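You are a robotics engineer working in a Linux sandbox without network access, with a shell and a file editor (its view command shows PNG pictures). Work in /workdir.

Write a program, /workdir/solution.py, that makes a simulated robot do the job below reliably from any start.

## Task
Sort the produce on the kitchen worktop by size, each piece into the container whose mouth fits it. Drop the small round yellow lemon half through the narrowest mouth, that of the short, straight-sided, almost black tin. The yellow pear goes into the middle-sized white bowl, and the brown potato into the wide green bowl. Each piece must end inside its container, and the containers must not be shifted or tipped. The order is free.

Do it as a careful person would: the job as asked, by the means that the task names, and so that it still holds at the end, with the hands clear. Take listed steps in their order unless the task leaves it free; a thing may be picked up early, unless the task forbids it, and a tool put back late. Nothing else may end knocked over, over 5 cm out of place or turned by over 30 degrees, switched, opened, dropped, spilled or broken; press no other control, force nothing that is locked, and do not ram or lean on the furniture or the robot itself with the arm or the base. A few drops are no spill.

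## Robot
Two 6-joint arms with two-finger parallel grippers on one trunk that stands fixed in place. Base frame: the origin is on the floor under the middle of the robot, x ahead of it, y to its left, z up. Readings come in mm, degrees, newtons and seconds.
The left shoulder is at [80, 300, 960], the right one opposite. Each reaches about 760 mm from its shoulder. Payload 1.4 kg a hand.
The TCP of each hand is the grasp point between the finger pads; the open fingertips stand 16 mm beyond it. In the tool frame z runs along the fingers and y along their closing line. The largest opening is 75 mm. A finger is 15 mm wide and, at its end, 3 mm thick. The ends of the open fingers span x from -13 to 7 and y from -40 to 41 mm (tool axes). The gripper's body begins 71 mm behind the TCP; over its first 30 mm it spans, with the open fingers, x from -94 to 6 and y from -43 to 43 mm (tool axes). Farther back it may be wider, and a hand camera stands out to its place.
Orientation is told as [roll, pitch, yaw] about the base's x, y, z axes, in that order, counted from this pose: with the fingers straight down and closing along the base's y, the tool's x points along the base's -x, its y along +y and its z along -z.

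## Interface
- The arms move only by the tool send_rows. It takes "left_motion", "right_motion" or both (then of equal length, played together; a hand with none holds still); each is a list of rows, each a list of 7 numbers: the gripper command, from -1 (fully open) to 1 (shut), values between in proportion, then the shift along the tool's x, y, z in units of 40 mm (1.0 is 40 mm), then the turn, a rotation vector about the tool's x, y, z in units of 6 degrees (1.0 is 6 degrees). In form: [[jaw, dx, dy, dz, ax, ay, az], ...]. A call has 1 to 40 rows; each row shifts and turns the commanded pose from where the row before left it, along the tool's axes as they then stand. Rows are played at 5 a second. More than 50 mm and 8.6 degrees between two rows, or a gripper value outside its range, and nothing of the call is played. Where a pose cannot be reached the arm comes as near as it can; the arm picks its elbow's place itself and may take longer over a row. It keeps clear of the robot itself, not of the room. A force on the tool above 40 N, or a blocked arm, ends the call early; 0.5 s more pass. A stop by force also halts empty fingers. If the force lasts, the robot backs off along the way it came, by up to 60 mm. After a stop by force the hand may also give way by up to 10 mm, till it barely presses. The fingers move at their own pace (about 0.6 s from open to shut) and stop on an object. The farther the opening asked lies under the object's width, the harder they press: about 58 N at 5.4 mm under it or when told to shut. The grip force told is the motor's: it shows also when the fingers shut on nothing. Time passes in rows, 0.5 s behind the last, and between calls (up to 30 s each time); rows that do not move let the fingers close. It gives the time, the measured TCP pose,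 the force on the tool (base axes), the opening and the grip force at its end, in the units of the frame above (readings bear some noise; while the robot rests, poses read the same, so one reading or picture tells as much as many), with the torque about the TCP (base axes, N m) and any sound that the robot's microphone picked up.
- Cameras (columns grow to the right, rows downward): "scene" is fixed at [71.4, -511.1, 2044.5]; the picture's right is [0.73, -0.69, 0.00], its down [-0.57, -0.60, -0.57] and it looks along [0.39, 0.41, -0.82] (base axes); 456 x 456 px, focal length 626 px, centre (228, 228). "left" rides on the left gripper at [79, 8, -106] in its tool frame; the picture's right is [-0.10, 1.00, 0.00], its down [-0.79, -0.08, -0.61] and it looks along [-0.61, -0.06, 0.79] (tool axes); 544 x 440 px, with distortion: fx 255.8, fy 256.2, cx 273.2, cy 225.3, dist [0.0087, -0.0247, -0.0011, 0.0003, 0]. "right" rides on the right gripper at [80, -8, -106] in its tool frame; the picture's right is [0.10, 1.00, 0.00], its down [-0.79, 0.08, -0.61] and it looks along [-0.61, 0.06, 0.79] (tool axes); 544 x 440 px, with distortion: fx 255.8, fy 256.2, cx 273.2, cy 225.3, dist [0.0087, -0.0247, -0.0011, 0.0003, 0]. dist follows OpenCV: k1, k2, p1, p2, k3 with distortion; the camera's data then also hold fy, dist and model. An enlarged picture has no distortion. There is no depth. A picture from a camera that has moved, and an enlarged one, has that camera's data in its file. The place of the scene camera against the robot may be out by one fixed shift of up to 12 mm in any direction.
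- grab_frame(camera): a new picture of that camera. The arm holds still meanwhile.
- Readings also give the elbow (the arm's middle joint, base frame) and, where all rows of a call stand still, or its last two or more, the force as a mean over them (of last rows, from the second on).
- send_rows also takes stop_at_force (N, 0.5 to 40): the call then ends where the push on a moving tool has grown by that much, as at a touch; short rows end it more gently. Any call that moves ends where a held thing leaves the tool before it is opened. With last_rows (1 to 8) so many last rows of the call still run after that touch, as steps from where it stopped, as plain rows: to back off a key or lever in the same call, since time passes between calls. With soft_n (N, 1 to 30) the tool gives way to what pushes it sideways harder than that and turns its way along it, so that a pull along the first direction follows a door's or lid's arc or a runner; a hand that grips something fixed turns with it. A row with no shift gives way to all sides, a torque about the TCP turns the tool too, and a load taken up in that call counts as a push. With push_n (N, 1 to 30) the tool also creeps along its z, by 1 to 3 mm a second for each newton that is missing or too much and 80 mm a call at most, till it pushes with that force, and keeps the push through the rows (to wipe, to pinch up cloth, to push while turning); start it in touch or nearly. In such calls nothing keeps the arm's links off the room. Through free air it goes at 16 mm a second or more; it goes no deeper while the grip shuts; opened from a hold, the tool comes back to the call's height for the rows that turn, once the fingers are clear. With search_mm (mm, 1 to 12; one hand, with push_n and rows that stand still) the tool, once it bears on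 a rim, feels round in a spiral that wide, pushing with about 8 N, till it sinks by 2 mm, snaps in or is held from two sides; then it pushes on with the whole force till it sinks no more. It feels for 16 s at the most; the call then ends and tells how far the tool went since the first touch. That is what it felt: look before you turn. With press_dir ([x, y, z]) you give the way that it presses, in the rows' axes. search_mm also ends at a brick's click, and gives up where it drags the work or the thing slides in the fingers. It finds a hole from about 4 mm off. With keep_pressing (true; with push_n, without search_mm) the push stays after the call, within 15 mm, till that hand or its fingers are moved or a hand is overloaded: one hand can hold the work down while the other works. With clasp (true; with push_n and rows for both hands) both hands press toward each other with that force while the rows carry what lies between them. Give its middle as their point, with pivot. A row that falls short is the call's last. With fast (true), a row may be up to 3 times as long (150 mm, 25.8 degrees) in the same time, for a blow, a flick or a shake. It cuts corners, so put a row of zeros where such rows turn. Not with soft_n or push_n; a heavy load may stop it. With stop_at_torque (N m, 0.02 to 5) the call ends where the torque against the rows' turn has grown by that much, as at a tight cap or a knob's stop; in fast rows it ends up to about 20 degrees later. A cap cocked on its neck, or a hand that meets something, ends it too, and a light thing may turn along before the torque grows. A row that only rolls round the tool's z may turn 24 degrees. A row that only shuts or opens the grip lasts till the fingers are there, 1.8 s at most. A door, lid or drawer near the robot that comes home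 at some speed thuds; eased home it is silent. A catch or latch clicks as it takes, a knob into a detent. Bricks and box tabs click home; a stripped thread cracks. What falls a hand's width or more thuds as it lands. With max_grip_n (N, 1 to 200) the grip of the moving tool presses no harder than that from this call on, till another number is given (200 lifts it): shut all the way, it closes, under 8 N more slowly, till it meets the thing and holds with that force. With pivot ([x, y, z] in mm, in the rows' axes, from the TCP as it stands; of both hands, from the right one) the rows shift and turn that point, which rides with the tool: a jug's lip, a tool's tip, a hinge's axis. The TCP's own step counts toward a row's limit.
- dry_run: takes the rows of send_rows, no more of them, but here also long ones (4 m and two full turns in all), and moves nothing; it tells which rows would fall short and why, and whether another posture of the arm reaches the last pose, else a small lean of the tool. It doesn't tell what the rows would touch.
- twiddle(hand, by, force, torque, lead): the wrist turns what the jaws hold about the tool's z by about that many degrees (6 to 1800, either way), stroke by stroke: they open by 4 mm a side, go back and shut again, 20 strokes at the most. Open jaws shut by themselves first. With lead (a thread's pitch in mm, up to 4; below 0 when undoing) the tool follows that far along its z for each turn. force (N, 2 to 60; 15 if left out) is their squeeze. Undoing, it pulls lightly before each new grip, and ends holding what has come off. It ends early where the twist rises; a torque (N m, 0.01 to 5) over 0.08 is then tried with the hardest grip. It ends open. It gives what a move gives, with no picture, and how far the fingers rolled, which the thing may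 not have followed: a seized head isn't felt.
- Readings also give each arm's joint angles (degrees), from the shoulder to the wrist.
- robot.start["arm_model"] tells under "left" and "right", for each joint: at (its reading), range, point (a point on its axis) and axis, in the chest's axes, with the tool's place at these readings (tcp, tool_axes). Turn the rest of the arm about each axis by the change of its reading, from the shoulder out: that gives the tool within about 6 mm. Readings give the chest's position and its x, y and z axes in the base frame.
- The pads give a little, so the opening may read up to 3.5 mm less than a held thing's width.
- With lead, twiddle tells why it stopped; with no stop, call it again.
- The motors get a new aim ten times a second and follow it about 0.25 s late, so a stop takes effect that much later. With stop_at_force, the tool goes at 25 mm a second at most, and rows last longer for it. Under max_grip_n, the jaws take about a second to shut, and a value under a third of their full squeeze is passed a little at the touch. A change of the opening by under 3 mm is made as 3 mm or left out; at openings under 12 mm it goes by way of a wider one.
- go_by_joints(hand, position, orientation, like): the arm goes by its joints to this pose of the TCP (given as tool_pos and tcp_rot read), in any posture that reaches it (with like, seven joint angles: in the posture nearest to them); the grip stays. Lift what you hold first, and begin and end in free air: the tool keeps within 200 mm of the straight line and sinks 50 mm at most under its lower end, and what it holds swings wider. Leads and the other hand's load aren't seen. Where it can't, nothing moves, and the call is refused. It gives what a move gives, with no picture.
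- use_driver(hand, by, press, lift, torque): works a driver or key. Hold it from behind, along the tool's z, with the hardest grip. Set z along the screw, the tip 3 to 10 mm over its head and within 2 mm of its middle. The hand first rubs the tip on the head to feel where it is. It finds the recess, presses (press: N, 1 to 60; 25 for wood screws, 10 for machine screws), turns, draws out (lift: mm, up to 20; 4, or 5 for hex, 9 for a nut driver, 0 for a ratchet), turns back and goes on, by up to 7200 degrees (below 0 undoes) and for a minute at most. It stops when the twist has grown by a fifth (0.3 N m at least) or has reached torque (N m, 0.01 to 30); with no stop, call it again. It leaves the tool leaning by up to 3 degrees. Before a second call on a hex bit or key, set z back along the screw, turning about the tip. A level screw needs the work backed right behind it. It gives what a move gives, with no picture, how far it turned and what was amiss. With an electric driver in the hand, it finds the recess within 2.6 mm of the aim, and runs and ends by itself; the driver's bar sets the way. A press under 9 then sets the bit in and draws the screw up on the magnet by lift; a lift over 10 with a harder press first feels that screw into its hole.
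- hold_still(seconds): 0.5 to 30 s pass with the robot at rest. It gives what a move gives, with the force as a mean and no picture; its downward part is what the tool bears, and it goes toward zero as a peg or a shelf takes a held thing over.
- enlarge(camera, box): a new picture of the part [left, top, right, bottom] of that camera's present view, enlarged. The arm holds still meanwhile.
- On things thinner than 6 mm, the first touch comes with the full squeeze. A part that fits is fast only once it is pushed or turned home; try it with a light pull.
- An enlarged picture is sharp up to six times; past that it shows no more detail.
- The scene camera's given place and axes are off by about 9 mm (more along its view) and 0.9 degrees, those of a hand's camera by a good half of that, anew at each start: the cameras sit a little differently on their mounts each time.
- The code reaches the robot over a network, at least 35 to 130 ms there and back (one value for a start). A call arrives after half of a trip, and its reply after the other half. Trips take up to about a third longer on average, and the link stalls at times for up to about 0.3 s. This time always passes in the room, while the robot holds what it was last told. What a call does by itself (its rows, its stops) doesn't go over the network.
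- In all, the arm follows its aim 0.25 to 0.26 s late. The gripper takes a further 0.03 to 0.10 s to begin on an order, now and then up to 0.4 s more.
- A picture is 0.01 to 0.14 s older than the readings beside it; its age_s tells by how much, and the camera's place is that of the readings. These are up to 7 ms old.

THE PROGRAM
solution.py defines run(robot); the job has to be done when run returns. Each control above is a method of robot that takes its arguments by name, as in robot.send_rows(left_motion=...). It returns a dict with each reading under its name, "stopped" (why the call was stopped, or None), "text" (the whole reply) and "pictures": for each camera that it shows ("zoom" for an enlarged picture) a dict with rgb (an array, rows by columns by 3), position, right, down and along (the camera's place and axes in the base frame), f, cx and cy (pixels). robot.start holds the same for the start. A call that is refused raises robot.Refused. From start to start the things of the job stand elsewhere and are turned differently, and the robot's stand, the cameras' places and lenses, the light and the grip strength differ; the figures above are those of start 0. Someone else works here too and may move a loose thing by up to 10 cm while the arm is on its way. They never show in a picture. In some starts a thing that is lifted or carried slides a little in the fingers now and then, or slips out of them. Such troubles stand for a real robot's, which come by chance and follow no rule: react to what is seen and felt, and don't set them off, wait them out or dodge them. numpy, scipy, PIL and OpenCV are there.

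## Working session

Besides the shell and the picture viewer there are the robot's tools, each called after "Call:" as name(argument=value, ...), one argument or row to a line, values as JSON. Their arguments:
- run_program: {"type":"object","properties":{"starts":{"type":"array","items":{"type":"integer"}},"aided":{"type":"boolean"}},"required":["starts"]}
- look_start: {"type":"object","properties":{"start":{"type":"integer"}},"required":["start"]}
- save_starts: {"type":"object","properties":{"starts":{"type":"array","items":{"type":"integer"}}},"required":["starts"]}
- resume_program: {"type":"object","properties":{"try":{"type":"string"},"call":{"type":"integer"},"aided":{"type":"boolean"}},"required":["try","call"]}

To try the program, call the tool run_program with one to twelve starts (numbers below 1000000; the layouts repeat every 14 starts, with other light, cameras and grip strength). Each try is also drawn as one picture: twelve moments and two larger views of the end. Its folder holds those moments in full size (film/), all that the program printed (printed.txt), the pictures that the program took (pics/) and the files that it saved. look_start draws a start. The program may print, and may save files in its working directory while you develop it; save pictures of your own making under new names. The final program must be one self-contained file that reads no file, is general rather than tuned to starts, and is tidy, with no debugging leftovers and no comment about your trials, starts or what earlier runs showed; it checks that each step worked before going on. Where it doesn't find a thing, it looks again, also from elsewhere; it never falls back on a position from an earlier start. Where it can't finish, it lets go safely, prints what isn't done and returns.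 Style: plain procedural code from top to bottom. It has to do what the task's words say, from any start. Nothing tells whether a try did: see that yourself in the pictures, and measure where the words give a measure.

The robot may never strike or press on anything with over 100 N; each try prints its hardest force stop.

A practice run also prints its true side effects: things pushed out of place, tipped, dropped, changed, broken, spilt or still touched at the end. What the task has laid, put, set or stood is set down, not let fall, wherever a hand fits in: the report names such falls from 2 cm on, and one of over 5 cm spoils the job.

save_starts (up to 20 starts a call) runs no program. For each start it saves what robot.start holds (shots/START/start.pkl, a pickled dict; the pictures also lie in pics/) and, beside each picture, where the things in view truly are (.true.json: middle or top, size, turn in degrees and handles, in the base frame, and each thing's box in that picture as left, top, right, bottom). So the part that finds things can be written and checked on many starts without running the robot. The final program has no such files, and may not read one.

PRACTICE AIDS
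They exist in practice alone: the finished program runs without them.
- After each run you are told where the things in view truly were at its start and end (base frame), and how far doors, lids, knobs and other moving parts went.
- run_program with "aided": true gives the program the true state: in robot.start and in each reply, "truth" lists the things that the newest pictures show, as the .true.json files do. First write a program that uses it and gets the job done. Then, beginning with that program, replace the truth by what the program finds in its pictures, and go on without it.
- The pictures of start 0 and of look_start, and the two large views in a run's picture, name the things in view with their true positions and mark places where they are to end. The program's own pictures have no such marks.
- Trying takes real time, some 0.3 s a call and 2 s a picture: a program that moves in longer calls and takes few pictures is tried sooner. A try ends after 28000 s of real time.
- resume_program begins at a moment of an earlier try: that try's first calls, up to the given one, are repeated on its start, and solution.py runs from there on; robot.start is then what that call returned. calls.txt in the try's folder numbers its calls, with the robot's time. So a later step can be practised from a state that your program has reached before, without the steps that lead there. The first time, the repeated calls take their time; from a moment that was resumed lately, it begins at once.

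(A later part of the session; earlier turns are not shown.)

View /workdir/dev/v.png

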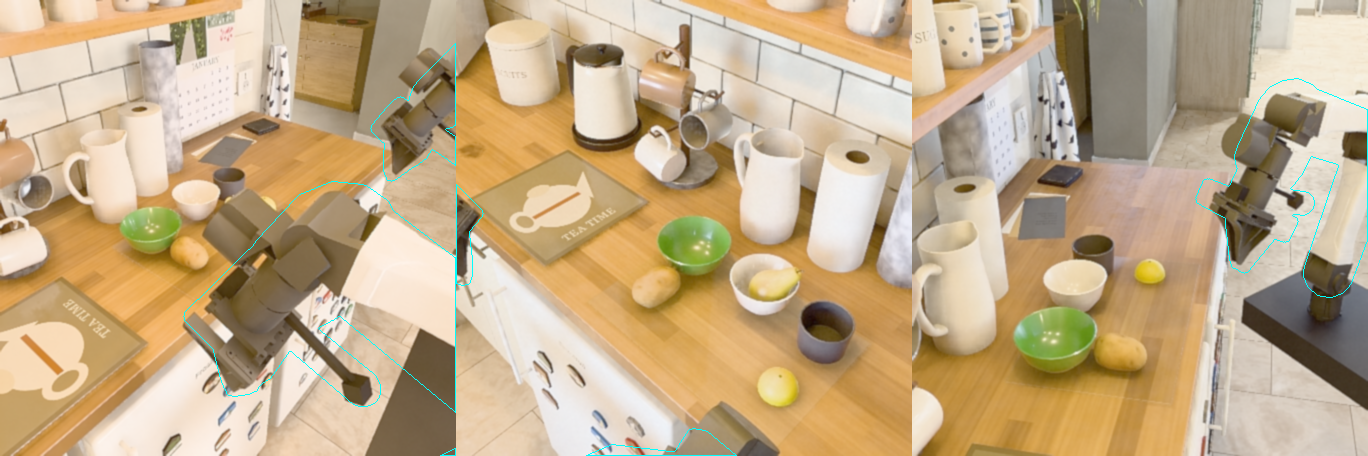

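```bash
cd /workdir && cat dev/build.sh && wc -l dev/p?.py && cat dev/p1.py
```

```text
cd /workdir; cat dev/p1.py dev/p2.py dev/p3.py dev/p4.py > solution.py; [ "$1" = slip ] && cat dev/slip.py >> solution.py; [ -n "$1" ] && cat dev/dbg.py >> solution.py; python3 -c "import ast;ast.parse(open('solution.py').read())"; wc -l solution.py
  373 dev/p1.py
  530 dev/p2.py
  165 dev/p3.py
  201 dev/p4.py
 1269 total
"""Sort a pear, a lemon half and a potato into the containers whose mouths fit them.

The things are found by fitting their outlines in the pictures of all cameras. One Kalman filter holds their places
and the pose errors of the scene camera and of both hands. Grasps and releases are planned against a model of the
gripper, so that it keeps off the containers and the worktop. Units are mm, degrees and newtons, in the base frame.
"""
import cv2
import numpy as np
from scipy.linalg import block_diag
from scipy.spatial import cKDTree
from scipy.spatial.transform import Rotation

# ---------------------------------------------------------------- the job and its things

GOALS = {"pear": "white bowl", "lemon half": "tin", "potato": "green bowl"}
NAMES = ("green bowl", "pear", "lemon half", "white bowl", "tin", "potato")
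COLOURS = {"green bowl": "green", "pear": "yellow", "lemon half": "yellow",
           "white bowl": "white", "tin": "dark", "potato": "brown"}

# Round things as (height, radius): containers from their foot, pieces from the middle of their widest part.
PROFILES = {
    "green bowl": [(0, 34), (6, 34.5), (12, 42), (22, 54), (35, 60.5), (48, 64), (61, 69.5)],
    "white bowl": [(0, 29), (6, 30.5), (12, 37.5), (22, 46), (35, 51.5), (50, 55.3), (66, 60)],
    "tin": [(0, 40.7), (60, 44.2)],
    "pear": [(-33, 11.5), (-30, 19.5), (-25, 25.6), (-18, 30.3), (-9, 33.8), (0, 34.8), (9, 33.6), (19, 28.7),
             (29, 22.6), (39, 18.7), (49, 16), (59, 13.6), (64, 10.4), (66.3, 7.6)],
    "lemon half": [(32.3 * np.sin(a), 32.3 * np.cos(a)) for a in np.linspace(0, 1.5, 12)],
}
POTATO_HALF_SIZE = (46, 32, 26.5)
WEIGHTS = {"pear": 2., "lemon half": .65, "potato": 1.8}
SIZE_SPREAD = .5
WALL = 5
FLOOR = 6
FITS, FOUND = .5, .68  # share of an outline that must fit to keep track of a thing, and to accept a new find
WORKTOP_HEIGHT, WORKTOP_SPREAD = 910, 25  # a usual worktop; the pictures tell the true height

# ---------------------------------------------------------------- the robot

HANDS = ("left", "right")
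HIP = {"left": np.array([60., 300, 960]), "right": np.array([60., -300, 960])}  # first axis, at shoulder height
SHOULDER_OFFSET, UPPER_ARM, FOREARM, WRIST = 20, 264, np.hypot(245, 60), 74
STRAIGHT_ELBOW, LEAST_BEND = np.degrees(np.arctan2(60, 245)), 9
WRIST_TO_TCP = np.array([44, 0, 166.3])
JOINT_FRICTION = np.array([.18, .65, .42, .48, .3, .25])  # how far each joint trails its command
JOINT_GIVE = np.array([.041, .041, .041, .33, .33, .33])  # how far it yields to 1 N on a lever of 1 mm per degree
FULL_OPENING = 75
GRIP_FORCE = 18
NARROWEST_HOLD = 48
RELEASE_GAP = 10
RIM_CLEARANCE, OVER_RIM = 5, 14
UP = np.array([0., 0, 1])
FINGERS_DOWN = np.diag([-1., 1, -1])

# Outline of the right hand's open fingers in its tool frame. The left hand is its mirror image.
FINGER_EDGES = np.array([
    [(-40, -38.7, -28), (-11.3, -37.2, 5.5), (1.6, -37.2, 15.6), (8.2, -38.5, 15.7), (8.7, -43.8, -14.5),
     (8.3, -59.5, -51), (5.9, -61.3, -69.2), (-35.6, -61.8, -68.8)],
    [(-52.2, 39.4, -42.5), (-11.3, 37.2, 5.5), (1.6, 37.2, 15.6), (8.2, 38.5, 15.7), (8.7, 43.8, -14.5),
     (8.7, 60.7, -54.9), (8.7, 60.7, -62.5), (-39.5, 60.5, -62.6)]])

# The filter's state: shift and turn of each camera's carrier, the worktop's height, each thing's place and yaw.
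CARRIER = {name: slice(6 * i, 6 * i + 6) for i, name in enumerate(("scene",) + HANDS)}
WORKTOP = 18
SLOT = {name: slice(19 + 4 * i, 23 + 4 * i) for i, name in enumerate(NAMES)}
STATE_SIZE = 19 + 4 * len(NAMES)


# ---------------------------------------------------------------- geometry

def turn(axes, angles):
    return Rotation.from_euler(axes, angles, degrees=True).as_matrix()


def from_vector(vector):
    return Rotation.from_rotvec(vector, degrees=True).as_matrix()


def to_vector(matrix):
    return Rotation.from_matrix(matrix).as_rotvec(degrees=True)


def length(vectors):
    return np.linalg.norm(vectors, axis=-1)


def unit(vectors):
    return vectors / (length(vectors)[..., None] + 1e-9)


def ramp(value, zero_at, one_at):
    return np.clip((value - zero_at) / (one_at - zero_at), 0, 1)


def combine(frame, pose):
    return frame[0] + frame[1] @ pose[0], frame[1] @ pose[1]


def relative(frame, pose):
    return frame[1].T @ (pose[0] - frame[0]), frame[1].T @ pose[1]


def shifted(pose, shift):
    return pose[0] + shift, pose[1]


def placed(points, pose):
    return points @ pose[1].T + pose[0]


def grid(*axes):
    return np.stack(np.meshgrid(*axes, indexing="ij"), -1).reshape(-1, len(axes))


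def ring(radius, height, count=40):
    angles = np.arange(count) * 2 * np.pi / count
    return np.c_[radius * np.cos(angles), radius * np.sin(angles), np.full(count, height)]


def sphere(count):
    index = np.arange(count) + .5
    height, angle = 1 - 2 * index / count, index * np.pi * (3 - 5 ** .5)
    radius = np.sqrt(1 - height ** 2)
    return np.c_[radius * np.cos(angle), radius * np.sin(angle), height]


def surface_points(name):
    if name in PROFILES:
        return np.vstack([ring(radius, height) for height, radius in PROFILES[name]])
    points = sphere(700)
    bluntness = (np.abs(points[:, 0]) ** 2.8 + length(points[:, 1:]) ** 2.8) ** (1 / 2.8)
    return points / bluntness[:, None] * POTATO_HALF_SIZE


def skin_points(name):
    """Dense points on all that the gripper could touch of a thing: with inner walls, and the pear's stalk."""
    if name not in PROFILES:
        return surface_points(name)
    heights, radii = np.array(PROFILES[name]).T
    rings = [ring(np.interp(height, heights, radii) - inset, height, 120)
             for height in np.linspace(heights[0], heights[-1], 30) for inset in ((0,) if name in GOALS else (0, WALL))]
    return np.vstack(rings + [ring(6, heights[-1] + rise, 8) for rise in (5, 10, 15) if name == "pear"])


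def finger_points(side, opening):
    along = np.arange(16., -66, -3)
    thickness = np.interp(-along, (-16, 14.5, 53), (2.5, 6.5, 23))
    back = np.interp(-along, (-16, -5.5, 65), (1, -12, -72))
    edges = ((8.7, 0), (8.7, .5), (8.7, 1), ((back + 8.7) / 2, 1), (back, .1))
    return np.vstack([np.c_[x + 0 * along, side * (opening / 2 + part * thickness), along] for x, part in edges])


def gripper_points(opening):
    """The fingers, the body and the camera on its strut, in the tool frame."""
    return np.vstack([finger_points(-1, opening), finger_points(1, opening),
                      grid((7, -20, -45, -70, -94), range(-54, 55, 12), (-65,)), grid((7,), (-40, 0, 40), (-80, -100)),
                      grid(range(0, 80, 12), (-8, 8), (-120,)), grid((78, 102), (-20, 0, 20), (-107, -133))])


SHAPES = {name: surface_points(name) for name in NAMES}
SKINS = {name: cKDTree(skin_points(name)) for name in NAMES}


def new_job(robot):
    state = np.zeros(STATE_SIZE)
    state[WORKTOP] = WORKTOP_HEIGHT
    spread = np.ones(STATE_SIZE)
    spread[WORKTOP] = WORKTOP_SPREAD
    spread[CARRIER["scene"]] = 8, 8, 10, .6, .6, .6
    for hand in HANDS:
        spread[CARRIER[hand]] = 3.5, 3.5, 3.5, 2, 2, 3.5
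    job = {"robot": robot, "readings": robot.start, "state": state, "cov": np.diag(spread ** 2),
           "random": np.random.default_rng(0), "stance": {}, "wood": {}, "mount": {}, "last look": {},
           "hand": None, "held": None, "grip": None, "inside": {},
           "opening": dict.fromkeys(HANDS, FULL_OPENING), "weight": dict.fromkeys(HANDS, 0.)}
    job["command"] = {hand: read_pose(job, hand) for hand in HANDS}
    return job


def thing_pose(job, name, state=None):
    values = (job["state"] if state is None else state)[SLOT[name]]
    return values[:3].copy(), turn("z", values[3]) @ job["stance"][name]


def thing_points(job, name, state=None):
    position, axes = thing_pose(job, name, state)
    return SHAPES[name] @ axes.T + position


# ---------------------------------------------------------------- kinematics

def tool_axes(heading, tilt, lean=0, roll=0):
    """Axes of a tool that is tilted from straight down toward a heading."""
    return turn("z", heading) @ turn("YXZ", [-tilt, lean, roll]) @ FINGERS_DOWN


def other_hand(hand):
    return HANDS[1 - HANDS.index(hand)]


def level(heading):
    return turn("z", heading)[:, 0]


def bearing(hand, point):
    return np.degrees(np.arctan2(point[1] - HIP[hand][1], point[0] - HIP[hand][0]))


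def arm_points(hand, joints):
    """Shoulder, elbow and the two wrist joints."""
    swing, shoulder, elbow, wrist = joints[:4]
    outward = level(swing)
    points = [HIP[hand] + SHOULDER_OFFSET * outward]
    for size, angle in ((UPPER_ARM, shoulder), (FOREARM, shoulder + elbow - STRAIGHT_ELBOW),
                        (WRIST, shoulder + elbow + wrist)):
        points.append(points[-1] + size * (np.sin(np.radians(angle)) * outward + np.cos(np.radians(angle)) * UP))
    return np.array(points)


def pose_of_joints(hand, joints):
    axes = tool_axes(joints[0], 180 - joints[1:4].sum(), joints[4], joints[5])
    return arm_points(hand, joints)[-1] + axes @ WRIST_TO_TCP, axes


def levers(hand, joints):
    """How far the fingers rise for one degree of each joint."""
    heights = [pose_of_joints(hand, joints + nudge)[0][2] for nudge in np.eye(6)]
    return heights - pose_of_joints(hand, joints)[0][2]


def nearest_joints(hand, pose, least_bend=0):
    """Joint angles for a pose, without regard to their limits; beyond reach the elbow keeps its least bend."""
    position, axes = pose
    centre = position - axes @ WRIST_TO_TCP
    swing = bearing(hand, centre)
    local = turn("z", -swing) @ axes @ FINGERS_DOWN
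    tilt = -np.arctan2(local[0, 2], local[2, 2])
    lean, roll = -np.arcsin(np.clip(local[1, 2], -1, 1)), np.arctan2(local[1, 0], local[1, 1])
    out = length((centre - HIP[hand])[:2]) - SHOULDER_OFFSET - WRIST * np.sin(tilt)
    rise = centre[2] - HIP[hand][2] + WRIST * np.cos(tilt)
    cosine = (out ** 2 + rise ** 2 - UPPER_ARM ** 2 - FOREARM ** 2) / (2 * UPPER_ARM * FOREARM)
    bend = max(np.arccos(np.clip(cosine, -1, 1)), np.radians(least_bend))
    shoulder = np.arctan2(out, rise) - np.arctan2(FOREARM * np.sin(bend), UPPER_ARM + FOREARM * np.cos(bend))
    elbow = bend + np.radians(STRAIGHT_ELBOW)
    return np.r_[swing, np.degrees([shoulder, elbow, np.pi - tilt - shoulder - elbow, lean, roll])]


def within_limits(joints, spare=0):
    low = np.array([-120, -60, STRAIGHT_ELBOW + LEAST_BEND, -86, -80, -115]) + spare
    high = np.array([120, 110, 165, 86, 80, 115]) - spare / 3
    return np.clip(joints, low, high)


def read_pose(job, hand):
    readings = job["readings"]
    return np.array(readings[hand + "_tool_pos"], float), turn("xyz", readings[hand + "_tcp_rot"]) @ FINGERS_DOWN


def read_opening(job, hand):
    return job["readings"][hand + "_gripper_width"]


def corrected(pose, error):
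    return pose[0] + pose[1] @ error[:3], pose[1] @ from_vector(error[3:])


def true_pose(job, hand):
    return corrected(read_pose(job, hand), job["state"][CARRIER[hand]])


def joints_for(job, hand, pose):
    """The joint readings at which the tool truly has this pose."""
    error = job["state"][CARRIER[hand]]
    axes = pose[1] @ from_vector(error[3:]).T
    return nearest_joints(hand, (pose[0] - axes @ error[:3], axes), LEAST_BEND)


def in_reach(job, hand, pose, spare=4):
    joints = joints_for(job, hand, pose)
    return np.array_equal(joints, within_limits(joints, spare))


def tilted_into_reach(job, hand, pose):
    """The pose, with the tool tilted outward as far as the arm needs to reach it."""
    across = level(bearing(hand, pose[0]) - 90)
    poses = ((pose[0], from_vector(across * tilt) @ pose[1]) for tilt in range(0, 60, 2))
    return next((tilted for tilted in poses if in_reach(job, hand, tilted, 2)), pose)


# ---------------------------------------------------------------- motion

def straight_line(start, end, step):
    shift, twist = end[0] - start[0], to_vector(start[1].T @ end[1])
    count = int(max(length(shift) / step, length(twist) / (step / 5))) + 1
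    return [(start[0] + shift * part, start[1] @ from_vector(twist * part)) for part in np.arange(1, count + 1) / count]


def play(job, hand, commands, **options):
    """Send commanded poses as rows. Returns whether they were played without a stop."""
    jaw = float(1 - 2 * job["opening"][hand] / FULL_OPENING)
    for first in range(0, len(commands), 40):
        rows = []
        position, axes = job["command"][hand]
        for next_position, next_axes in commands[first:first + 40]:
            shift, twist = axes.T @ (next_position - position), to_vector(axes.T @ next_axes)
            rows.append([jaw] + (shift / 40).tolist() + (twist / 6).tolist())
            position, axes = next_position, next_axes
        try:
            job["readings"] = job["robot"].send_rows(**{hand + "_motion": rows}, **options)
        except job["robot"].Refused:
            return False
        if job["readings"]["stopped"]:
            job["command"][hand] = read_pose(job, hand)
            return False
        fell_short = "out of reach" in job["readings"]["text"]
        job["command"][hand] = position, read_pose(job, hand)[1] if fell_short else axes
    return True


def move(job, hand, poses, step):
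    """Take the tool through true poses on straight lines, leading each joint by its friction and its sag.

    Returns whether it got there. A small miss in height corrects the load's weight, a large one the command.
    """
    path = [true_pose(job, hand)]
    for pose in poses:
        path += straight_line(path[-1], pose, step)
    joints = nearest_joints(hand, read_pose(job, hand))
    uplift = job["weight"][hand] * JOINT_GIVE
    lead = nearest_joints(hand, job["command"][hand]) - uplift * levers(hand, joints) - joints
    commands = [job["command"][hand]]
    for pose in path[1:]:
        wanted = within_limits(joints_for(job, hand, pose))
        lead = np.clip(lead + 4 * (wanted - joints), -JOINT_FRICTION, JOINT_FRICTION)
        joints = wanted
        commands += straight_line(commands[-1], pose_of_joints(hand, joints + lead + uplift * levers(hand, joints)), 40)
    if not play(job, hand, commands[1:] + commands[-1:]):
        return False
    wanted, reached = pose_of_joints(hand, joints), read_pose(job, hand)
    miss = wanted[0] - reached[0]
    if max(length(miss), 4 * length(to_vector(wanted[1].T @ reached[1]))) > (20 if job["held"] else 9):
        joints = nearest_joints(hand, reached)
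        job["command"][hand] = pose_of_joints(hand, joints + lead + uplift * levers(hand, joints))
    else:
        job["weight"][hand] += (.5 if job["held"] else .2) * miss[2] / (JOINT_GIVE @ levers(hand, joints) ** 2)
    return length(miss) < 20


def trim_height(job, hand, height, below, above):
    """Nudge the elbow, the joint that sticks least, until the tool is within these distances of a height."""
    for _ in range(4):
        too_low = height - true_pose(job, hand)[0][2]
        if -above <= too_low <= below:
            break
        joints = nearest_joints(hand, job["command"][hand])
        joints[2] += np.clip(too_low, -8, 8) / levers(hand, joints)[2]
        if not play(job, hand, [pose_of_joints(hand, joints)]):
            return False
    return True


def press_down(job, hand, force):
    """Lower the command by as much as the soft joints yield to this force on the fingertips."""
    joints = nearest_joints(hand, job["command"][hand])
    lowered = pose_of_joints(hand, joints - force * JOINT_GIVE * levers(hand, joints))
    return play(job, hand, straight_line(job["command"][hand], lowered, 8))


def set_opening(job, hand, opening):
    job["opening"][hand] = min(opening, FULL_OPENING)
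    play(job, hand, [job["command"][hand]] * 4, max_grip_n=GRIP_FORCE)
    return read_opening(job, hand)
```

```bash
cd /workdir && cat dev/p2.py
```

```text
# ---------------------------------------------------------------- pictures

def make_view(picture):
    """An undistorted picture with its pinhole camera and its brightness and colour channels for edge finding."""
    rgb, focal = np.ascontiguousarray(picture["rgb"], np.uint8), picture["f"]
    if picture.get("dist") is not None:
        pinhole = np.array([[focal, 0, picture["cx"]], [0, focal, picture["cy"]], [0, 0, 1]])
        lens = pinhole.copy()
        lens[1, 1] = picture.get("fy", focal)
        rgb = cv2.undistort(rgb, lens, np.array(picture["dist"], float), None, pinhole)
    smooth = cv2.GaussianBlur(rgb.astype(np.float32), (0, 0), .8)
    red, green, blue = np.moveaxis(np.log(smooth + 25), 2, 0)
    axes = Rotation.from_matrix(np.c_[picture["right"], picture["down"], picture["along"]]).as_matrix()
    return {"rgb": smooth, "channels": np.dstack([.4 * red + .4 * green + .2 * blue, 3 * (red - green), green - blue]),
            "size": np.array(rgb.shape[1::-1]), "f": focal, "centre": np.array([picture["cx"], picture["cy"]]) - .5,
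            "eye": np.array(picture["position"], float), "axes": axes}


def depth_of(view, points):
    return (points - view["eye"]) @ view["axes"][:, 2]


def project(view, points):
    local = (points - view["eye"]) @ view["axes"]
    return view["centre"] + view["f"] * local[..., :2] / np.maximum(local[..., 2:], 5)


def pixel_rate(view, points, directions):
    """Pixels along the given picture directions for each mm that the points move in the base frame."""
    local = (points - view["eye"]) @ view["axes"]
    rate = np.c_[directions, -(directions * local[:, :2]).sum(1) / local[:, 2]] * view["f"] / local[:, 2:]
    return rate @ view["axes"].T


def sample(image, pixels):
    """Values at a two-dimensional array of pixels."""
    pixels = pixels.astype(np.float32)
    return np.concatenate([cv2.remap(image, part[..., 0], part[..., 1], cv2.INTER_LINEAR,
                                     borderMode=cv2.BORDER_REPLICATE)
                           for part in np.array_split(pixels, len(pixels) // 30000 + 1)])


def paint(mask, pixels, border=5):
    hull = cv2.convexHull(np.clip(pixels, -9000, 9000).round().astype(np.int32))
    cv2.fillConvexPoly(mask, hull, 1)
    cv2.polylines(mask, [hull], True, 1, border)


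def in_sight(view, mask, pixels):
    index = np.clip(pixels, 0, view["size"] - 1).round().astype(int)
    return ((pixels > 4) & (pixels < view["size"] - 5)).all(-1) & (mask[index[..., 1], index[..., 0]] == 0)


def find_edges(view, pixels, normals, reach, colour=None):
    """Offset along each normal to the likeliest edge within reach, and how clear that edge is, from 0 to 1."""
    offsets = np.arange(-np.ceil(reach) - 1, np.ceil(reach) + 1.1, .5)
    line = pixels[:, None] + normals[:, None] * offsets[:, None]
    aside = 1.5 * (normals[:, ::-1] * [1, -1])[:, None]
    strips = [sample(view["channels"], line + side * aside) for side in (-1, 0, 1)]
    profile = sum(strips) / 3
    slope = length(profile[:, 2:] - profile[:, :-2])
    before, peak, after = slope[:, :-2], slope[:, 1:-1], slope[:, 2:]
    offsets, line = offsets[2:-2], line[:, 2:-2]
    across = length(strips[2] - strips[0])[:, 2:-2] / 3
    clear = ramp(peak - 1.5 * across, .005, .035) * (peak >= before) * (peak >= after)
    merit = clear * peak / (peak + .08) * np.exp(-.8 * (offsets / reach) ** 2)
    if colour:
        within = sample(view["colours"][colour], line - 2.5 * normals[:, None])
        merit *= .3 + within
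        if colour != "brown":
            merit *= 1.4 - sample(view["colours"][colour], line + 2.5 * normals[:, None])
    best = np.arange(len(pixels)), merit.argmax(1)
    fraction = .25 * (before - after)[best] / np.minimum((before - 2 * peak + after)[best], -1e-6)
    return offsets[best[1]] + np.clip(fraction, -.5, .5), clear[best]


def robust_step(rates, misses, weights, scales, information, pull):
    """One least-squares step with a prior, in which misses beyond their scale count less and less."""
    step = np.zeros(rates.shape[1])
    for _ in range(5):
        weighted = rates.T * (weights / (1 + ((misses - rates @ step) / scales) ** 2) ** 2)
        total = information + weighted @ rates
        step = np.linalg.solve(total, weighted @ misses + information @ pull)
    return step, total


# ---------------------------------------------------------------- the robot in the pictures

def finger_edges(hand, opening):
    edges = FINGER_EDGES + np.array([-1, 1])[:, None, None] * [0, (opening - FULL_OPENING) / 2, 0]
    return edges if hand == "right" else edges[::-1] * [1, -1, 1]


def finger_outline(view, edges):
    counts = (8, 3, 1, 5, 10, 3, 6)
    segment = np.repeat(range(len(counts)), counts)
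    part = np.concatenate([(np.arange(count) + .5) / count for count in counts])[:, None]
    points = edges[:, segment] * (1 - part) + edges[:, segment + 1] * part
    along = unit(np.diff(project(view, edges), axis=1))[:, segment]
    normals = along[..., ::-1] * [1, -1] * np.array([-1, 1])[:, None, None]
    return points.reshape(-1, 3), normals.reshape(-1, 2)


def calibrate_mount(job, hand, picture):
    """Find where the camera sits on the hand from the outline of the fingers; the best fit so far is kept."""
    view = make_view(picture)
    position, axes = read_pose(job, hand)
    given_eye, given_axes = axes.T @ (view["eye"] - position), axes.T @ view["axes"]
    view.update(eye=given_eye, axes=given_axes)
    edges = finger_edges(hand, read_opening(job, hand))
    points, normals = finger_outline(view, edges)
    shifts = grid(np.arange(-18, 19, 1.2), np.arange(-18, 19, 1.2), np.arange(-18, 19, 2.)) @ given_axes.T
    pixels = project(view, points - shifts[:, None])
    brightness = np.log(view["rgb"].max(2) + 25)
    contrast = sample(brightness, pixels + 3 * normals) - sample(brightness, pixels - 3 * normals)
    view["eye"] = given_eye + shifts[np.tanh(contrast / .4).mean(1).argmax()]
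    information = np.diag(np.repeat([4.5, .3], 3) ** -2)
    for reach in (5, 4, 3, 2, 2, 2):
        points, normals = finger_outline(view, edges)
        misses, clear = find_edges(view, project(view, points), normals, reach)
        rate = pixel_rate(view, points, normals)
        rates = -np.c_[rate, np.radians(np.cross(points - view["eye"], rate))]
        pull = np.r_[given_eye - view["eye"], to_vector(given_axes @ view["axes"].T)]
        step, _ = robust_step(rates, misses, 2 * clear, reach / 2, information, pull)
        view.update(eye=view["eye"] + step[:3], axes=from_vector(step[3:]) @ view["axes"])
    match = np.mean(clear * (np.abs(misses) < .8))
    if hand not in job["mount"] or match > job["mount"][hand]["match"]:
        job["mount"][hand] = {"eye": view["eye"], "axes": view["axes"], "match": match}


def robot_mask(job, view):
    """Pixels in which the robot may hide the things."""
    mask = np.zeros(view["size"][::-1], np.uint8)
    for hand in HANDS if view["camera"] == "scene" else (view["camera"],):
        position, axes = true_pose(job, hand)
        opening = read_opening(job, hand)
        parts = [finger_points(side, opening) for side in (-1, 1)] + [grid((-94, 7), (-55, 55), (-62, -90))]
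        for part in parts:
            paint(mask, project(view, part @ axes.T + position), 9)
        if view["camera"] == "scene":
            links = arm_points(hand, nearest_joints(hand, read_pose(job, hand)))
            palm, camera = position + axes @ [-44, 0, -100], position + axes @ [90, 0, -120]
            for start, end, radius in ((links[0], links[1], 42), (links[1], links[2], 48), (links[2], links[3], 52),
                                       (links[3], palm, 36), (palm, camera, 16)):
                paint(mask, project(view, np.vstack([start + radius * sphere(60), end + radius * sphere(60)])))
    return mask


# ---------------------------------------------------------------- the things in the pictures

def aim(view, state):
    """Put the view's camera where the state says that it is."""
    position, axes = view["carrier"] = corrected(view["given"], state[CARRIER[view["camera"]]])
    view.update(eye=position + axes @ view["mount"]["eye"], axes=axes @ view["mount"]["axes"])


def colour_maps(job, view):
    """How well each pixel fits each colour, with the worktop's wood as the reference for light and colour cast."""
    red, green, blue = np.moveaxis(np.log(view["rgb"] + 15), 2, 0)
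    tones = np.dstack([red - green, green - blue, green])
    wooden = (np.abs(tones - [.42, .9, 4.7]) < [.16, .5, .6]).all(2)
    around = np.zeros(wooden.shape, np.uint8)
    for name in job["stance"]:
        paint(around, project(view, ring(130, job["state"][WORKTOP]) + thing_pose(job, name)[0] * [1, 1, 0]))
    if (wooden & (around > 0)).sum() > 4000:
        job["wood"][view["camera"]] = np.median(tones[wooden & (around > 0)], 0)
    elif view["camera"] not in job["wood"]:
        job["wood"][view["camera"]] = np.median(tones[wooden], 0) if wooden.sum() > 500 else np.array([.4, .85, 4.75])
    redder, yellower, lighter = np.moveaxis(tones - job["wood"][view["camera"]], 2, 0)
    yellowish = ramp(redder - .05 * yellower, -.11, -.16) * ramp(redder, -.5, -.38) * ramp(yellower, -.5, -.25)
    maps = {"green": ramp(redder, -.25, -.45) * ramp(yellower - redder, -.4, -.1),
            "yellow": yellowish * ramp(lighter, -.35, 0),
            "shaded yellow": yellowish * ramp(yellower, -.2, .1) * ramp(lighter, -1, -.7),
            "white": ramp(yellower, -.2, -.45) * ramp(lighter, -.45, -.1) * ramp(redder, -.6, -.45),
            "dark": ramp(lighter + yellower, -.6, -.95) * ramp(lighter, 0, -.3) * ramp(redder, -.55, -.42),
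            "brown": ramp(redder - .05 * yellower, -.17, -.11) * ramp(lighter + yellower, -.9, -.5)}
    return {colour: values.astype(np.float32) for colour, values in maps.items()}


def prepare_view(job, camera, picture):
    view = make_view(picture)
    if camera == "scene":
        view.update(camera=camera, given=(view["eye"], view["axes"]), mount={"eye": np.zeros(3), "axes": np.eye(3)})
    else:
        view.update(camera=camera, given=read_pose(job, camera), mount=job["mount"][camera])
    aim(view, job["state"])
    view.update(mask=robot_mask(job, view), colours=colour_maps(job, view))
    return view


def outline(view, name, points, count=64):
    """Evenly spaced places on a thing's outline: their points on the thing, their pixels and outward normals."""
    pixels = project(view, points)
    hull = cv2.convexHull(pixels.astype(np.float32), returnPoints=False).ravel()
    hull = np.r_[hull, hull[0]]
    sides = np.diff(pixels[hull], axis=0)
    run = np.r_[0, np.cumsum(length(sides))]
    marks = (np.arange(count) + .5) * run[-1] / count
    side = np.searchsorted(run, marks) - 1
    if name == "pear":  # the hull spans the hollow of its neck
        on_skin = length(np.diff(points[hull], axis=0))[side] < 22
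        marks, side = marks[on_skin], side[on_skin]
    places = np.stack([np.interp(marks, run, points[hull, axis]) for axis in range(3)], 1)
    return places, project(view, places), unit(sides[side][:, ::-1] * [1, -1])


def standing(job):
    return [name for name in job["stance"] if name not in job["inside"] and name != job["held"]]


def hiding_mask(job, view, name, position, state=None):
    """Pixels in which the robot or a nearer thing hides a thing at this position."""
    mask = view["mask"].copy()
    for other in job["stance"]:
        points = thing_points(job, other, state)
        nearer = length((points.mean(0) - view["eye"])[:2]) < length((position - view["eye"])[:2])
        if other == name or depth_of(view, points).max() < 15:
            continue
        if other in job["inside"]:
            points = points[points[:, 2] > thing_points(job, job["inside"][other], state)[:, 2].max()]
            nearer |= job["inside"][other] == name
        if name == job["held"] and other == GOALS[name]:
            nearer = position[2] - rest_height(name, job["stance"][name]) < points[:, 2].max()
        if (nearer or other == job["held"]) and len(points):
            paint(mask, project(view, points))
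    return mask


def visible_outline(job, view, name, points, state=None):
    """The part of a thing's outline that is in sight, and its share of the whole."""
    if depth_of(view, points).min() < 20:
        return None, 0
    places, pixels, normals = outline(view, name, points)
    seen = in_sight(view, hiding_mask(job, view, name, points.mean(0), state), pixels)
    return ((places[seen], pixels[seen], normals[seen]), seen.mean()) if seen.sum() >= 10 else (None, 0)


def measure_outline(view, name, position, contour, reach):
    """Misses between an outline and edges within reach, their rates for the thing's shift and turn, and the fit."""
    places, pixels, normals = contour
    rate = pixel_rate(view, places, normals)
    scale = length(rate)
    slack = max(1., scale.mean() * {"potato": 2.6, "pear": 1.8}.get(name, 1.2))
    reach = max(reach * scale.mean(), 1.5 * slack, 2)
    misses, clear = find_edges(view, pixels, normals, reach, COLOURS[name])
    inner = pixels - normals * (scale * np.array([4, 8, 14])[:, None] + 1)[..., None]
    coloured = sample(view["colours"][COLOURS[name]], inner).mean()
    return {"misses": misses, "weights": .4 * clear / slack ** 2, "scales": np.full(len(misses), reach / 1.5),
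            "rates": np.c_[rate, np.radians(np.cross(places - position, rate))], "growth": scale,
            "match": np.mean(clear * ramp(np.abs(misses), 1.5 * slack, .75 * slack)) * ramp(coloured, .15, .45)}


def rough_state(job, view):
    """Search the states that the filter allows for the one that lays the outlines best on their colours."""
    parts = {}
    for name in standing(job):
        contour, _ = visible_outline(job, view, name, thing_points(job, name))
        if contour and name != "potato":
            parts[name] = [values[::2] for values in contour]
    if not parts:
        return job["state"].copy()
    root = np.linalg.cholesky(job["cov"])
    rates = {name: np.stack([state_rates(view, name, places, pixel_rate(view, places, np.tile(way, (len(places), 1))))
                             for way in np.eye(2)], 1) @ root for name, (places, _, _) in parts.items()}
    stacked = np.vstack(list(rates.values())).reshape(-1, STATE_SIZE)
    spread = np.sqrt((stacked ** 2).sum(1).mean())
    if spread < 2:
        return job["state"].copy()
    modes = np.linalg.svd(stacked, full_matrices=False)[2][:8].T
    mean, cov = np.zeros(8), 1.5 * np.eye(8)
    for blur in np.maximum(1.5, spread * np.array([.4, .3, .2, .13, .08])):
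        trials = job["random"].multivariate_normal(mean, cov, 1200)
        merit = -.003 * (trials ** 2).sum(1) * len(stacked) / 2
        for name, (_, pixels, normals) in parts.items():
            moved = pixels + np.moveaxis(rates[name] @ modes @ trials.T, 2, 0)
            colour = cv2.GaussianBlur(view["colours"][COLOURS[name]], (0, 0), blur)
            merit += (sample(colour, moved - 1.3 * blur * normals)
                      - sample(colour, moved + 1.3 * blur * normals)).sum(1)
        best = trials[np.argsort(merit)[-40:]]
        mean, cov = best.mean(0), 1.5 * np.cov(best.T)
    return job["state"] + root @ modes @ mean


def state_rates(view, name, places, rates):
    """Spread the rates for a thing's own pose over the whole state."""
    position, axes = view["carrier"]
    full = np.zeros((len(places), STATE_SIZE))
    full[:, SLOT[name].start:SLOT[name].start + rates.shape[1]] = rates
    full[:, CARRIER[view["camera"]]] = -np.c_[rates[:, :3] @ axes,
                                              np.radians(np.cross(places - position, rates[:, :3])) @ axes]
    return full


def fit_state(job, view, state, used):
    """Iterated Kalman update from the outlines of the used things, each of which may be a little too large or small.

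    Returns the state, its covariance and, for each thing in sight, the fit and the visible share of its outline.
    """
    information = total = block_diag(np.linalg.inv(job["cov"]), np.eye(len(NAMES)) / SIZE_SPREAD ** 2)
    fits = {}
    for reach in (5, 5, 4, 3, 2, 0, 0, 0):
        aim(view, state)
        rows, fits = [], {}
        for name in standing(job):
            contour, share = visible_outline(job, view, name, thing_points(job, name, state), state)
            if contour:
                found = measure_outline(view, name, state[SLOT[name]][:3], contour, reach)
                fits[name] = found["match"], share
                if name in used:
                    growth = np.outer(found["growth"], [other == name for other in NAMES])
                    rates = state_rates(view, name, contour[0], found["rates"][:, [0, 1, 2, 5]])
                    rows.append((np.c_[rates, growth], found["misses"], found["weights"], found["scales"]))
        if not rows:
            aim(view, job["state"])
            return job["state"], job["cov"], fits
        pull = np.r_[job["state"] - state, np.zeros(len(NAMES))]
        step, total = robust_step(*map(np.concatenate, zip(*rows)), information, pull)
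        state = state + step[:STATE_SIZE]
    aim(view, state)
    cov = np.linalg.inv(total)[:STATE_SIZE, :STATE_SIZE]
    return state, (cov + cov.T) / 2, fits


# ---------------------------------------------------------------- searching for a thing

def usual_stances(name):
    return [turn("z", yaw) for yaw in range(0, 180, 15)] if name == "potato" else [np.eye(3)]


def toppled_stances(name):
    """How a fallen piece may lie, or lean on something."""
    tilts = {"pear": (108, 75, 40), "lemon half": (180, 115, 70, 45)}.get(name, ())
    step = 20 if name == "pear" else 30
    return [turn("yz", [tilt, yaw]) for tilt in tilts for yaw in range(0, 1 if tilt == 180 else 360, step)]


def worktop_spread(job):
    return job["cov"][WORKTOP, WORKTOP] ** .5


def plausibility(job, name, pose):
    """A find counts for less the farther it lies from the other things."""
    others = [length(thing_pose(job, other)[0] - pose[0]) for other in standing(job) if other != name]
    return 1 - .25 * ramp(min(others, default=0), 220, 450)


def rest_height(name, stance):
    return -(SHAPES[name] @ stance[2]).min()


def likely_spots(job, view, name):
    """Free spots of the worktop near the robot at which the picture has the thing's colour."""
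    spots = grid(np.arange(100, 1000, 4.), np.arange(-1100, 1100, 4.), [job["state"][WORKTOP]])
    spots = spots[np.minimum(*(length(spots - HIP[hand]) for hand in HANDS)) < 880]
    for other in standing(job):
        if other != name:
            spots = spots[length((spots - thing_pose(job, other)[0])[:, :2]) > 55]
    pixels = project(view, spots + UP * np.ptp(SHAPES[name][:, 2]) * (.35 if name in GOALS else .8))
    colour = sample(cv2.GaussianBlur(view["colours"][COLOURS[name]], (0, 0), 3), pixels[:, None])[:, 0]
    return spots[in_sight(view, view["mask"], pixels) & (depth_of(view, spots) > 90) & (colour > .4)]


def rate_spots(view, name, stance, spots, slopes, mask):
    """How well the thing's outline fits the picture at each of some neighbouring spots."""
    middle = spots.mean(0)
    points = SHAPES[name] @ stance.T + middle + UP * rest_height(name, stance)
    places, _, normals = outline(view, name, points, 36)
    pixels = project(view, places + (spots - middle)[:, None])
    along_x, along_y = sample(slopes[0], pixels), sample(slopes[1], pixels)
    outward = length(along_x * normals[:, :1] + along_y * normals[:, 1:])
    across = length(along_x * normals[:, 1:] - along_y * normals[:, :1])
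    merit = (outward - across) / (outward + across + .03)
    margin = normals * (1 + 5 * view["f"] / depth_of(view, middle))
    colour = view["colours"][COLOURS[name]]
    merit *= .2 + .8 * sample(colour, pixels - margin)
    if name != "potato":
        merit *= 1 - .7 * sample(colour, pixels + margin)
    seen = in_sight(view, mask, pixels)
    return (merit * seen).sum(1) / np.maximum(seen.sum(1), .75 * len(places))


def polish(job, view, name, pose, spreads):
    """Fit one thing's pose, known within the spreads of its shift and turn, to a picture. Returns it and its merit."""
    position, stance = pose
    information = np.diag(np.array(spreads, float) ** -2)
    change, merit = np.zeros(6), 0
    for reach in (6, 5, 4, 3, 2, 0, 0):
        pose = position + change[:3], from_vector(change[3:]) @ stance
        contour, share = visible_outline(job, view, name, placed(SHAPES[name], pose))
        if not contour:
            return pose, 0
        found = measure_outline(view, name, pose[0], contour, reach * view["f"] / depth_of(view, pose[0]))
        merit = found["match"] * ramp(share, .1, .6)
        change += robust_step(found["rates"], found["misses"], found["weights"], found["scales"],
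                              information, -change)[0]
    return pose, merit


def search(job, view, name):
    """Look for a thing all over the worktop, first as it usually stands. Returns its likeliest pose and the merit."""
    spots = likely_spots(job, view, name)
    if not len(spots):
        return None, 0
    blur = 1.3 * max(1, view["f"] / np.median(depth_of(view, spots)))
    blurred = cv2.GaussianBlur(view["channels"], (0, 0), blur) * np.float32(blur / 5.2)
    slopes = [cv2.Sobel(blurred, -1, 1, 0), cv2.Sobel(blurred, -1, 0, 1)]
    size = 160 if view["camera"] == "scene" else 60
    numbers = np.floor(spots[:, 0] / size) * 1000 + np.floor(spots[:, 1] / size)
    tiles = [spots[numbers == number] for number in np.unique(numbers)]
    masks = [hiding_mask(job, view, name, tile.mean(0)) for tile in tiles]
    best = None, 0
    for group, trust, tilting in ((usual_stances(name), 1, .01), (toppled_stances(name), .85, 12)):
        rated, tried = [], []
        spreads = 30, 30, 2 + 3 * worktop_spread(job), tilting, tilting, 30
        for stance in group if best[1] < trust else ():
            for tile, mask in zip(tiles, masks):
                merit = rate_spots(view, name, stance, tile, slopes, mask)
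                rated.append((merit.max(), tile[merit.argmax()] + UP * rest_height(name, stance), stance))
        for _, position, stance in sorted(rated, key=lambda entry: -entry[0]):
            if len(tried) < 10 and sum(length(position - other) < 35 for other in tried) < 3:
                tried.append(position)
                pose, merit = polish(job, view, name, (position, stance), spreads)
                best = max(best, (pose, trust * merit * plausibility(job, name, pose)), key=lambda entry: entry[1])
    return best


def put(job, name, pose, spread, resting=True):
    """Enter a thing in the filter anew. The height of a resting thing is tied to the worktop's."""
    slot, cov = SLOT[name], job["cov"]
    job["stance"][name] = pose[1]
    job["state"][slot] = np.r_[pose[0], 0]
    cov[slot, :] = cov[:, slot] = 0
    if resting:
        height = slot.start + 2
        job["state"][height] = job["state"][WORKTOP] + rest_height(name, pose[1])
        cov[height, :] = cov[WORKTOP, :]
        cov[:, height] = cov[:, WORKTOP]
    cov[slot, slot] += np.diag(np.square(spread))


# ---------------------------------------------------------------- looking

def missing(job):
    return [name for name in NAMES if name not in job["stance"]]


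def follow_hand(job):
    """Keep the held piece's entry where the hand has it."""
    if job["held"]:
        put(job, job["held"], combine(true_pose(job, job["hand"]), job["grip"]), (1, 1, 1, 1), resting=False)


def allow_for_drift(job, camera):
    """Things creep a little between looks, and a hand's pose error changes with its posture."""
    drift = np.zeros(STATE_SIZE)
    for name in standing(job):
        drift[SLOT[name]] = (.7, .7, .1, 1) if name in GOALS else (.4, .4, .1, 0)
    if camera in HANDS:
        pose = read_pose(job, camera)
        shift, twist = relative(job["last look"].get(camera, pose), pose)
        change = min(2, .03 + length(shift) / 250 + length(to_vector(twist)) / 40)
        drift[CARRIER[camera]] = np.repeat([1.5, .5], 3) * change ** .5
        job["last look"][camera] = pose
    job["cov"] = job["cov"] + np.diag(drift ** 2)


def pose_inside(job, piece):
    return thing_pose(job, GOALS[piece])[0] + UP * (FLOOR + rest_height(piece, np.eye(3))), np.eye(3)


def colour_inside(job, view, piece):
    """How much of the piece's colour shows in its container's mouth, where it would be seen if it lay in there."""
    container = GOALS[piece]
    if container not in view["seen"]:
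        return 0
    foot = thing_pose(job, container)[0]
    height, radius = PROFILES[container][-1]
    mouth, body = np.zeros((2,) + view["mask"].shape, np.uint8)
    paint(mouth, project(view, foot + ring(radius - WALL - 1, height)), 1)
    paint(body, project(view, placed(.9 * SHAPES[piece], pose_inside(job, piece))), 1)
    region = (mouth > 0) & (body > 0) & (hiding_mask(job, view, container, foot) == 0)
    colour = view["colours"]["brown" if piece == "potato" else "shaded yellow"]
    return colour[region].mean() if region.sum() > 60 else 0


def take_in(job, camera, picture):
    """Update the filter from a picture. Returns the view; its "seen" names the things whose outlines fit."""
    allow_for_drift(job, camera)
    follow_hand(job)
    view = prepare_view(job, camera, picture)
    start = rough_state(job, view)
    state, cov, fits = fit_state(job, view, start, standing(job))
    view["seen"] = [name for name, (match, _) in fits.items() if match > FITS]
    if len(view["seen"]) < len(fits):
        state, cov, fits = fit_state(job, view, start, view["seen"])
    job.update(state=state, cov=cov)
    view["mask"] = robot_mask(job, view)
    follow_hand(job)
    doubtful = [name for name, (match, share) in fits.items() if match < FOUND and share > .3]
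    for piece in missing(job):
        if piece in GOALS and colour_inside(job, view, piece) > .35:
            put(job, piece, pose_inside(job, piece), (1, 1, 1, 1), resting=False)
            job["inside"][piece] = GOALS[piece]
    for name in doubtful + missing(job):
        pose, merit = search(job, view, name)
        if merit > FOUND and (name not in view["seen"] or merit > fits[name][0] + .15):
            put(job, name, pose, (25, 25, .7, 20))
            view["colours"] = colour_maps(job, view)
            start = job["state"].copy()
            start[SLOT[name]][:3] = pose[0]
            job["state"], job["cov"], _ = fit_state(job, view, start, [name])
            view["seen"].append(name)
    return view


def look(job, camera):
    return take_in(job, camera, job["robot"].grab_frame(camera=camera)["pictures"][camera])


def look_closely(job, names, margin):
    """An enlarged scene picture of the named things and what lies within the margin round them."""
    view = prepare_view(job, "scene", job["robot"].start["pictures"]["scene"])
    pixels = project(view, np.vstack([thing_points(job, name).mean(0) + margin * sphere(40) for name in names]))
    low, high = pixels.min(0), pixels.max(0)
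    half = view["size"] * np.clip(((high - low) / view["size"]).max(), .2, 1) / 2
    middle = np.clip((low + high) / 2, half, view["size"] - half)
    box = np.r_[middle - half, middle + half].round().astype(int).tolist()
    return take_in(job, "scene", job["robot"].enlarge(camera="scene", box=box)["pictures"]["zoom"])
```

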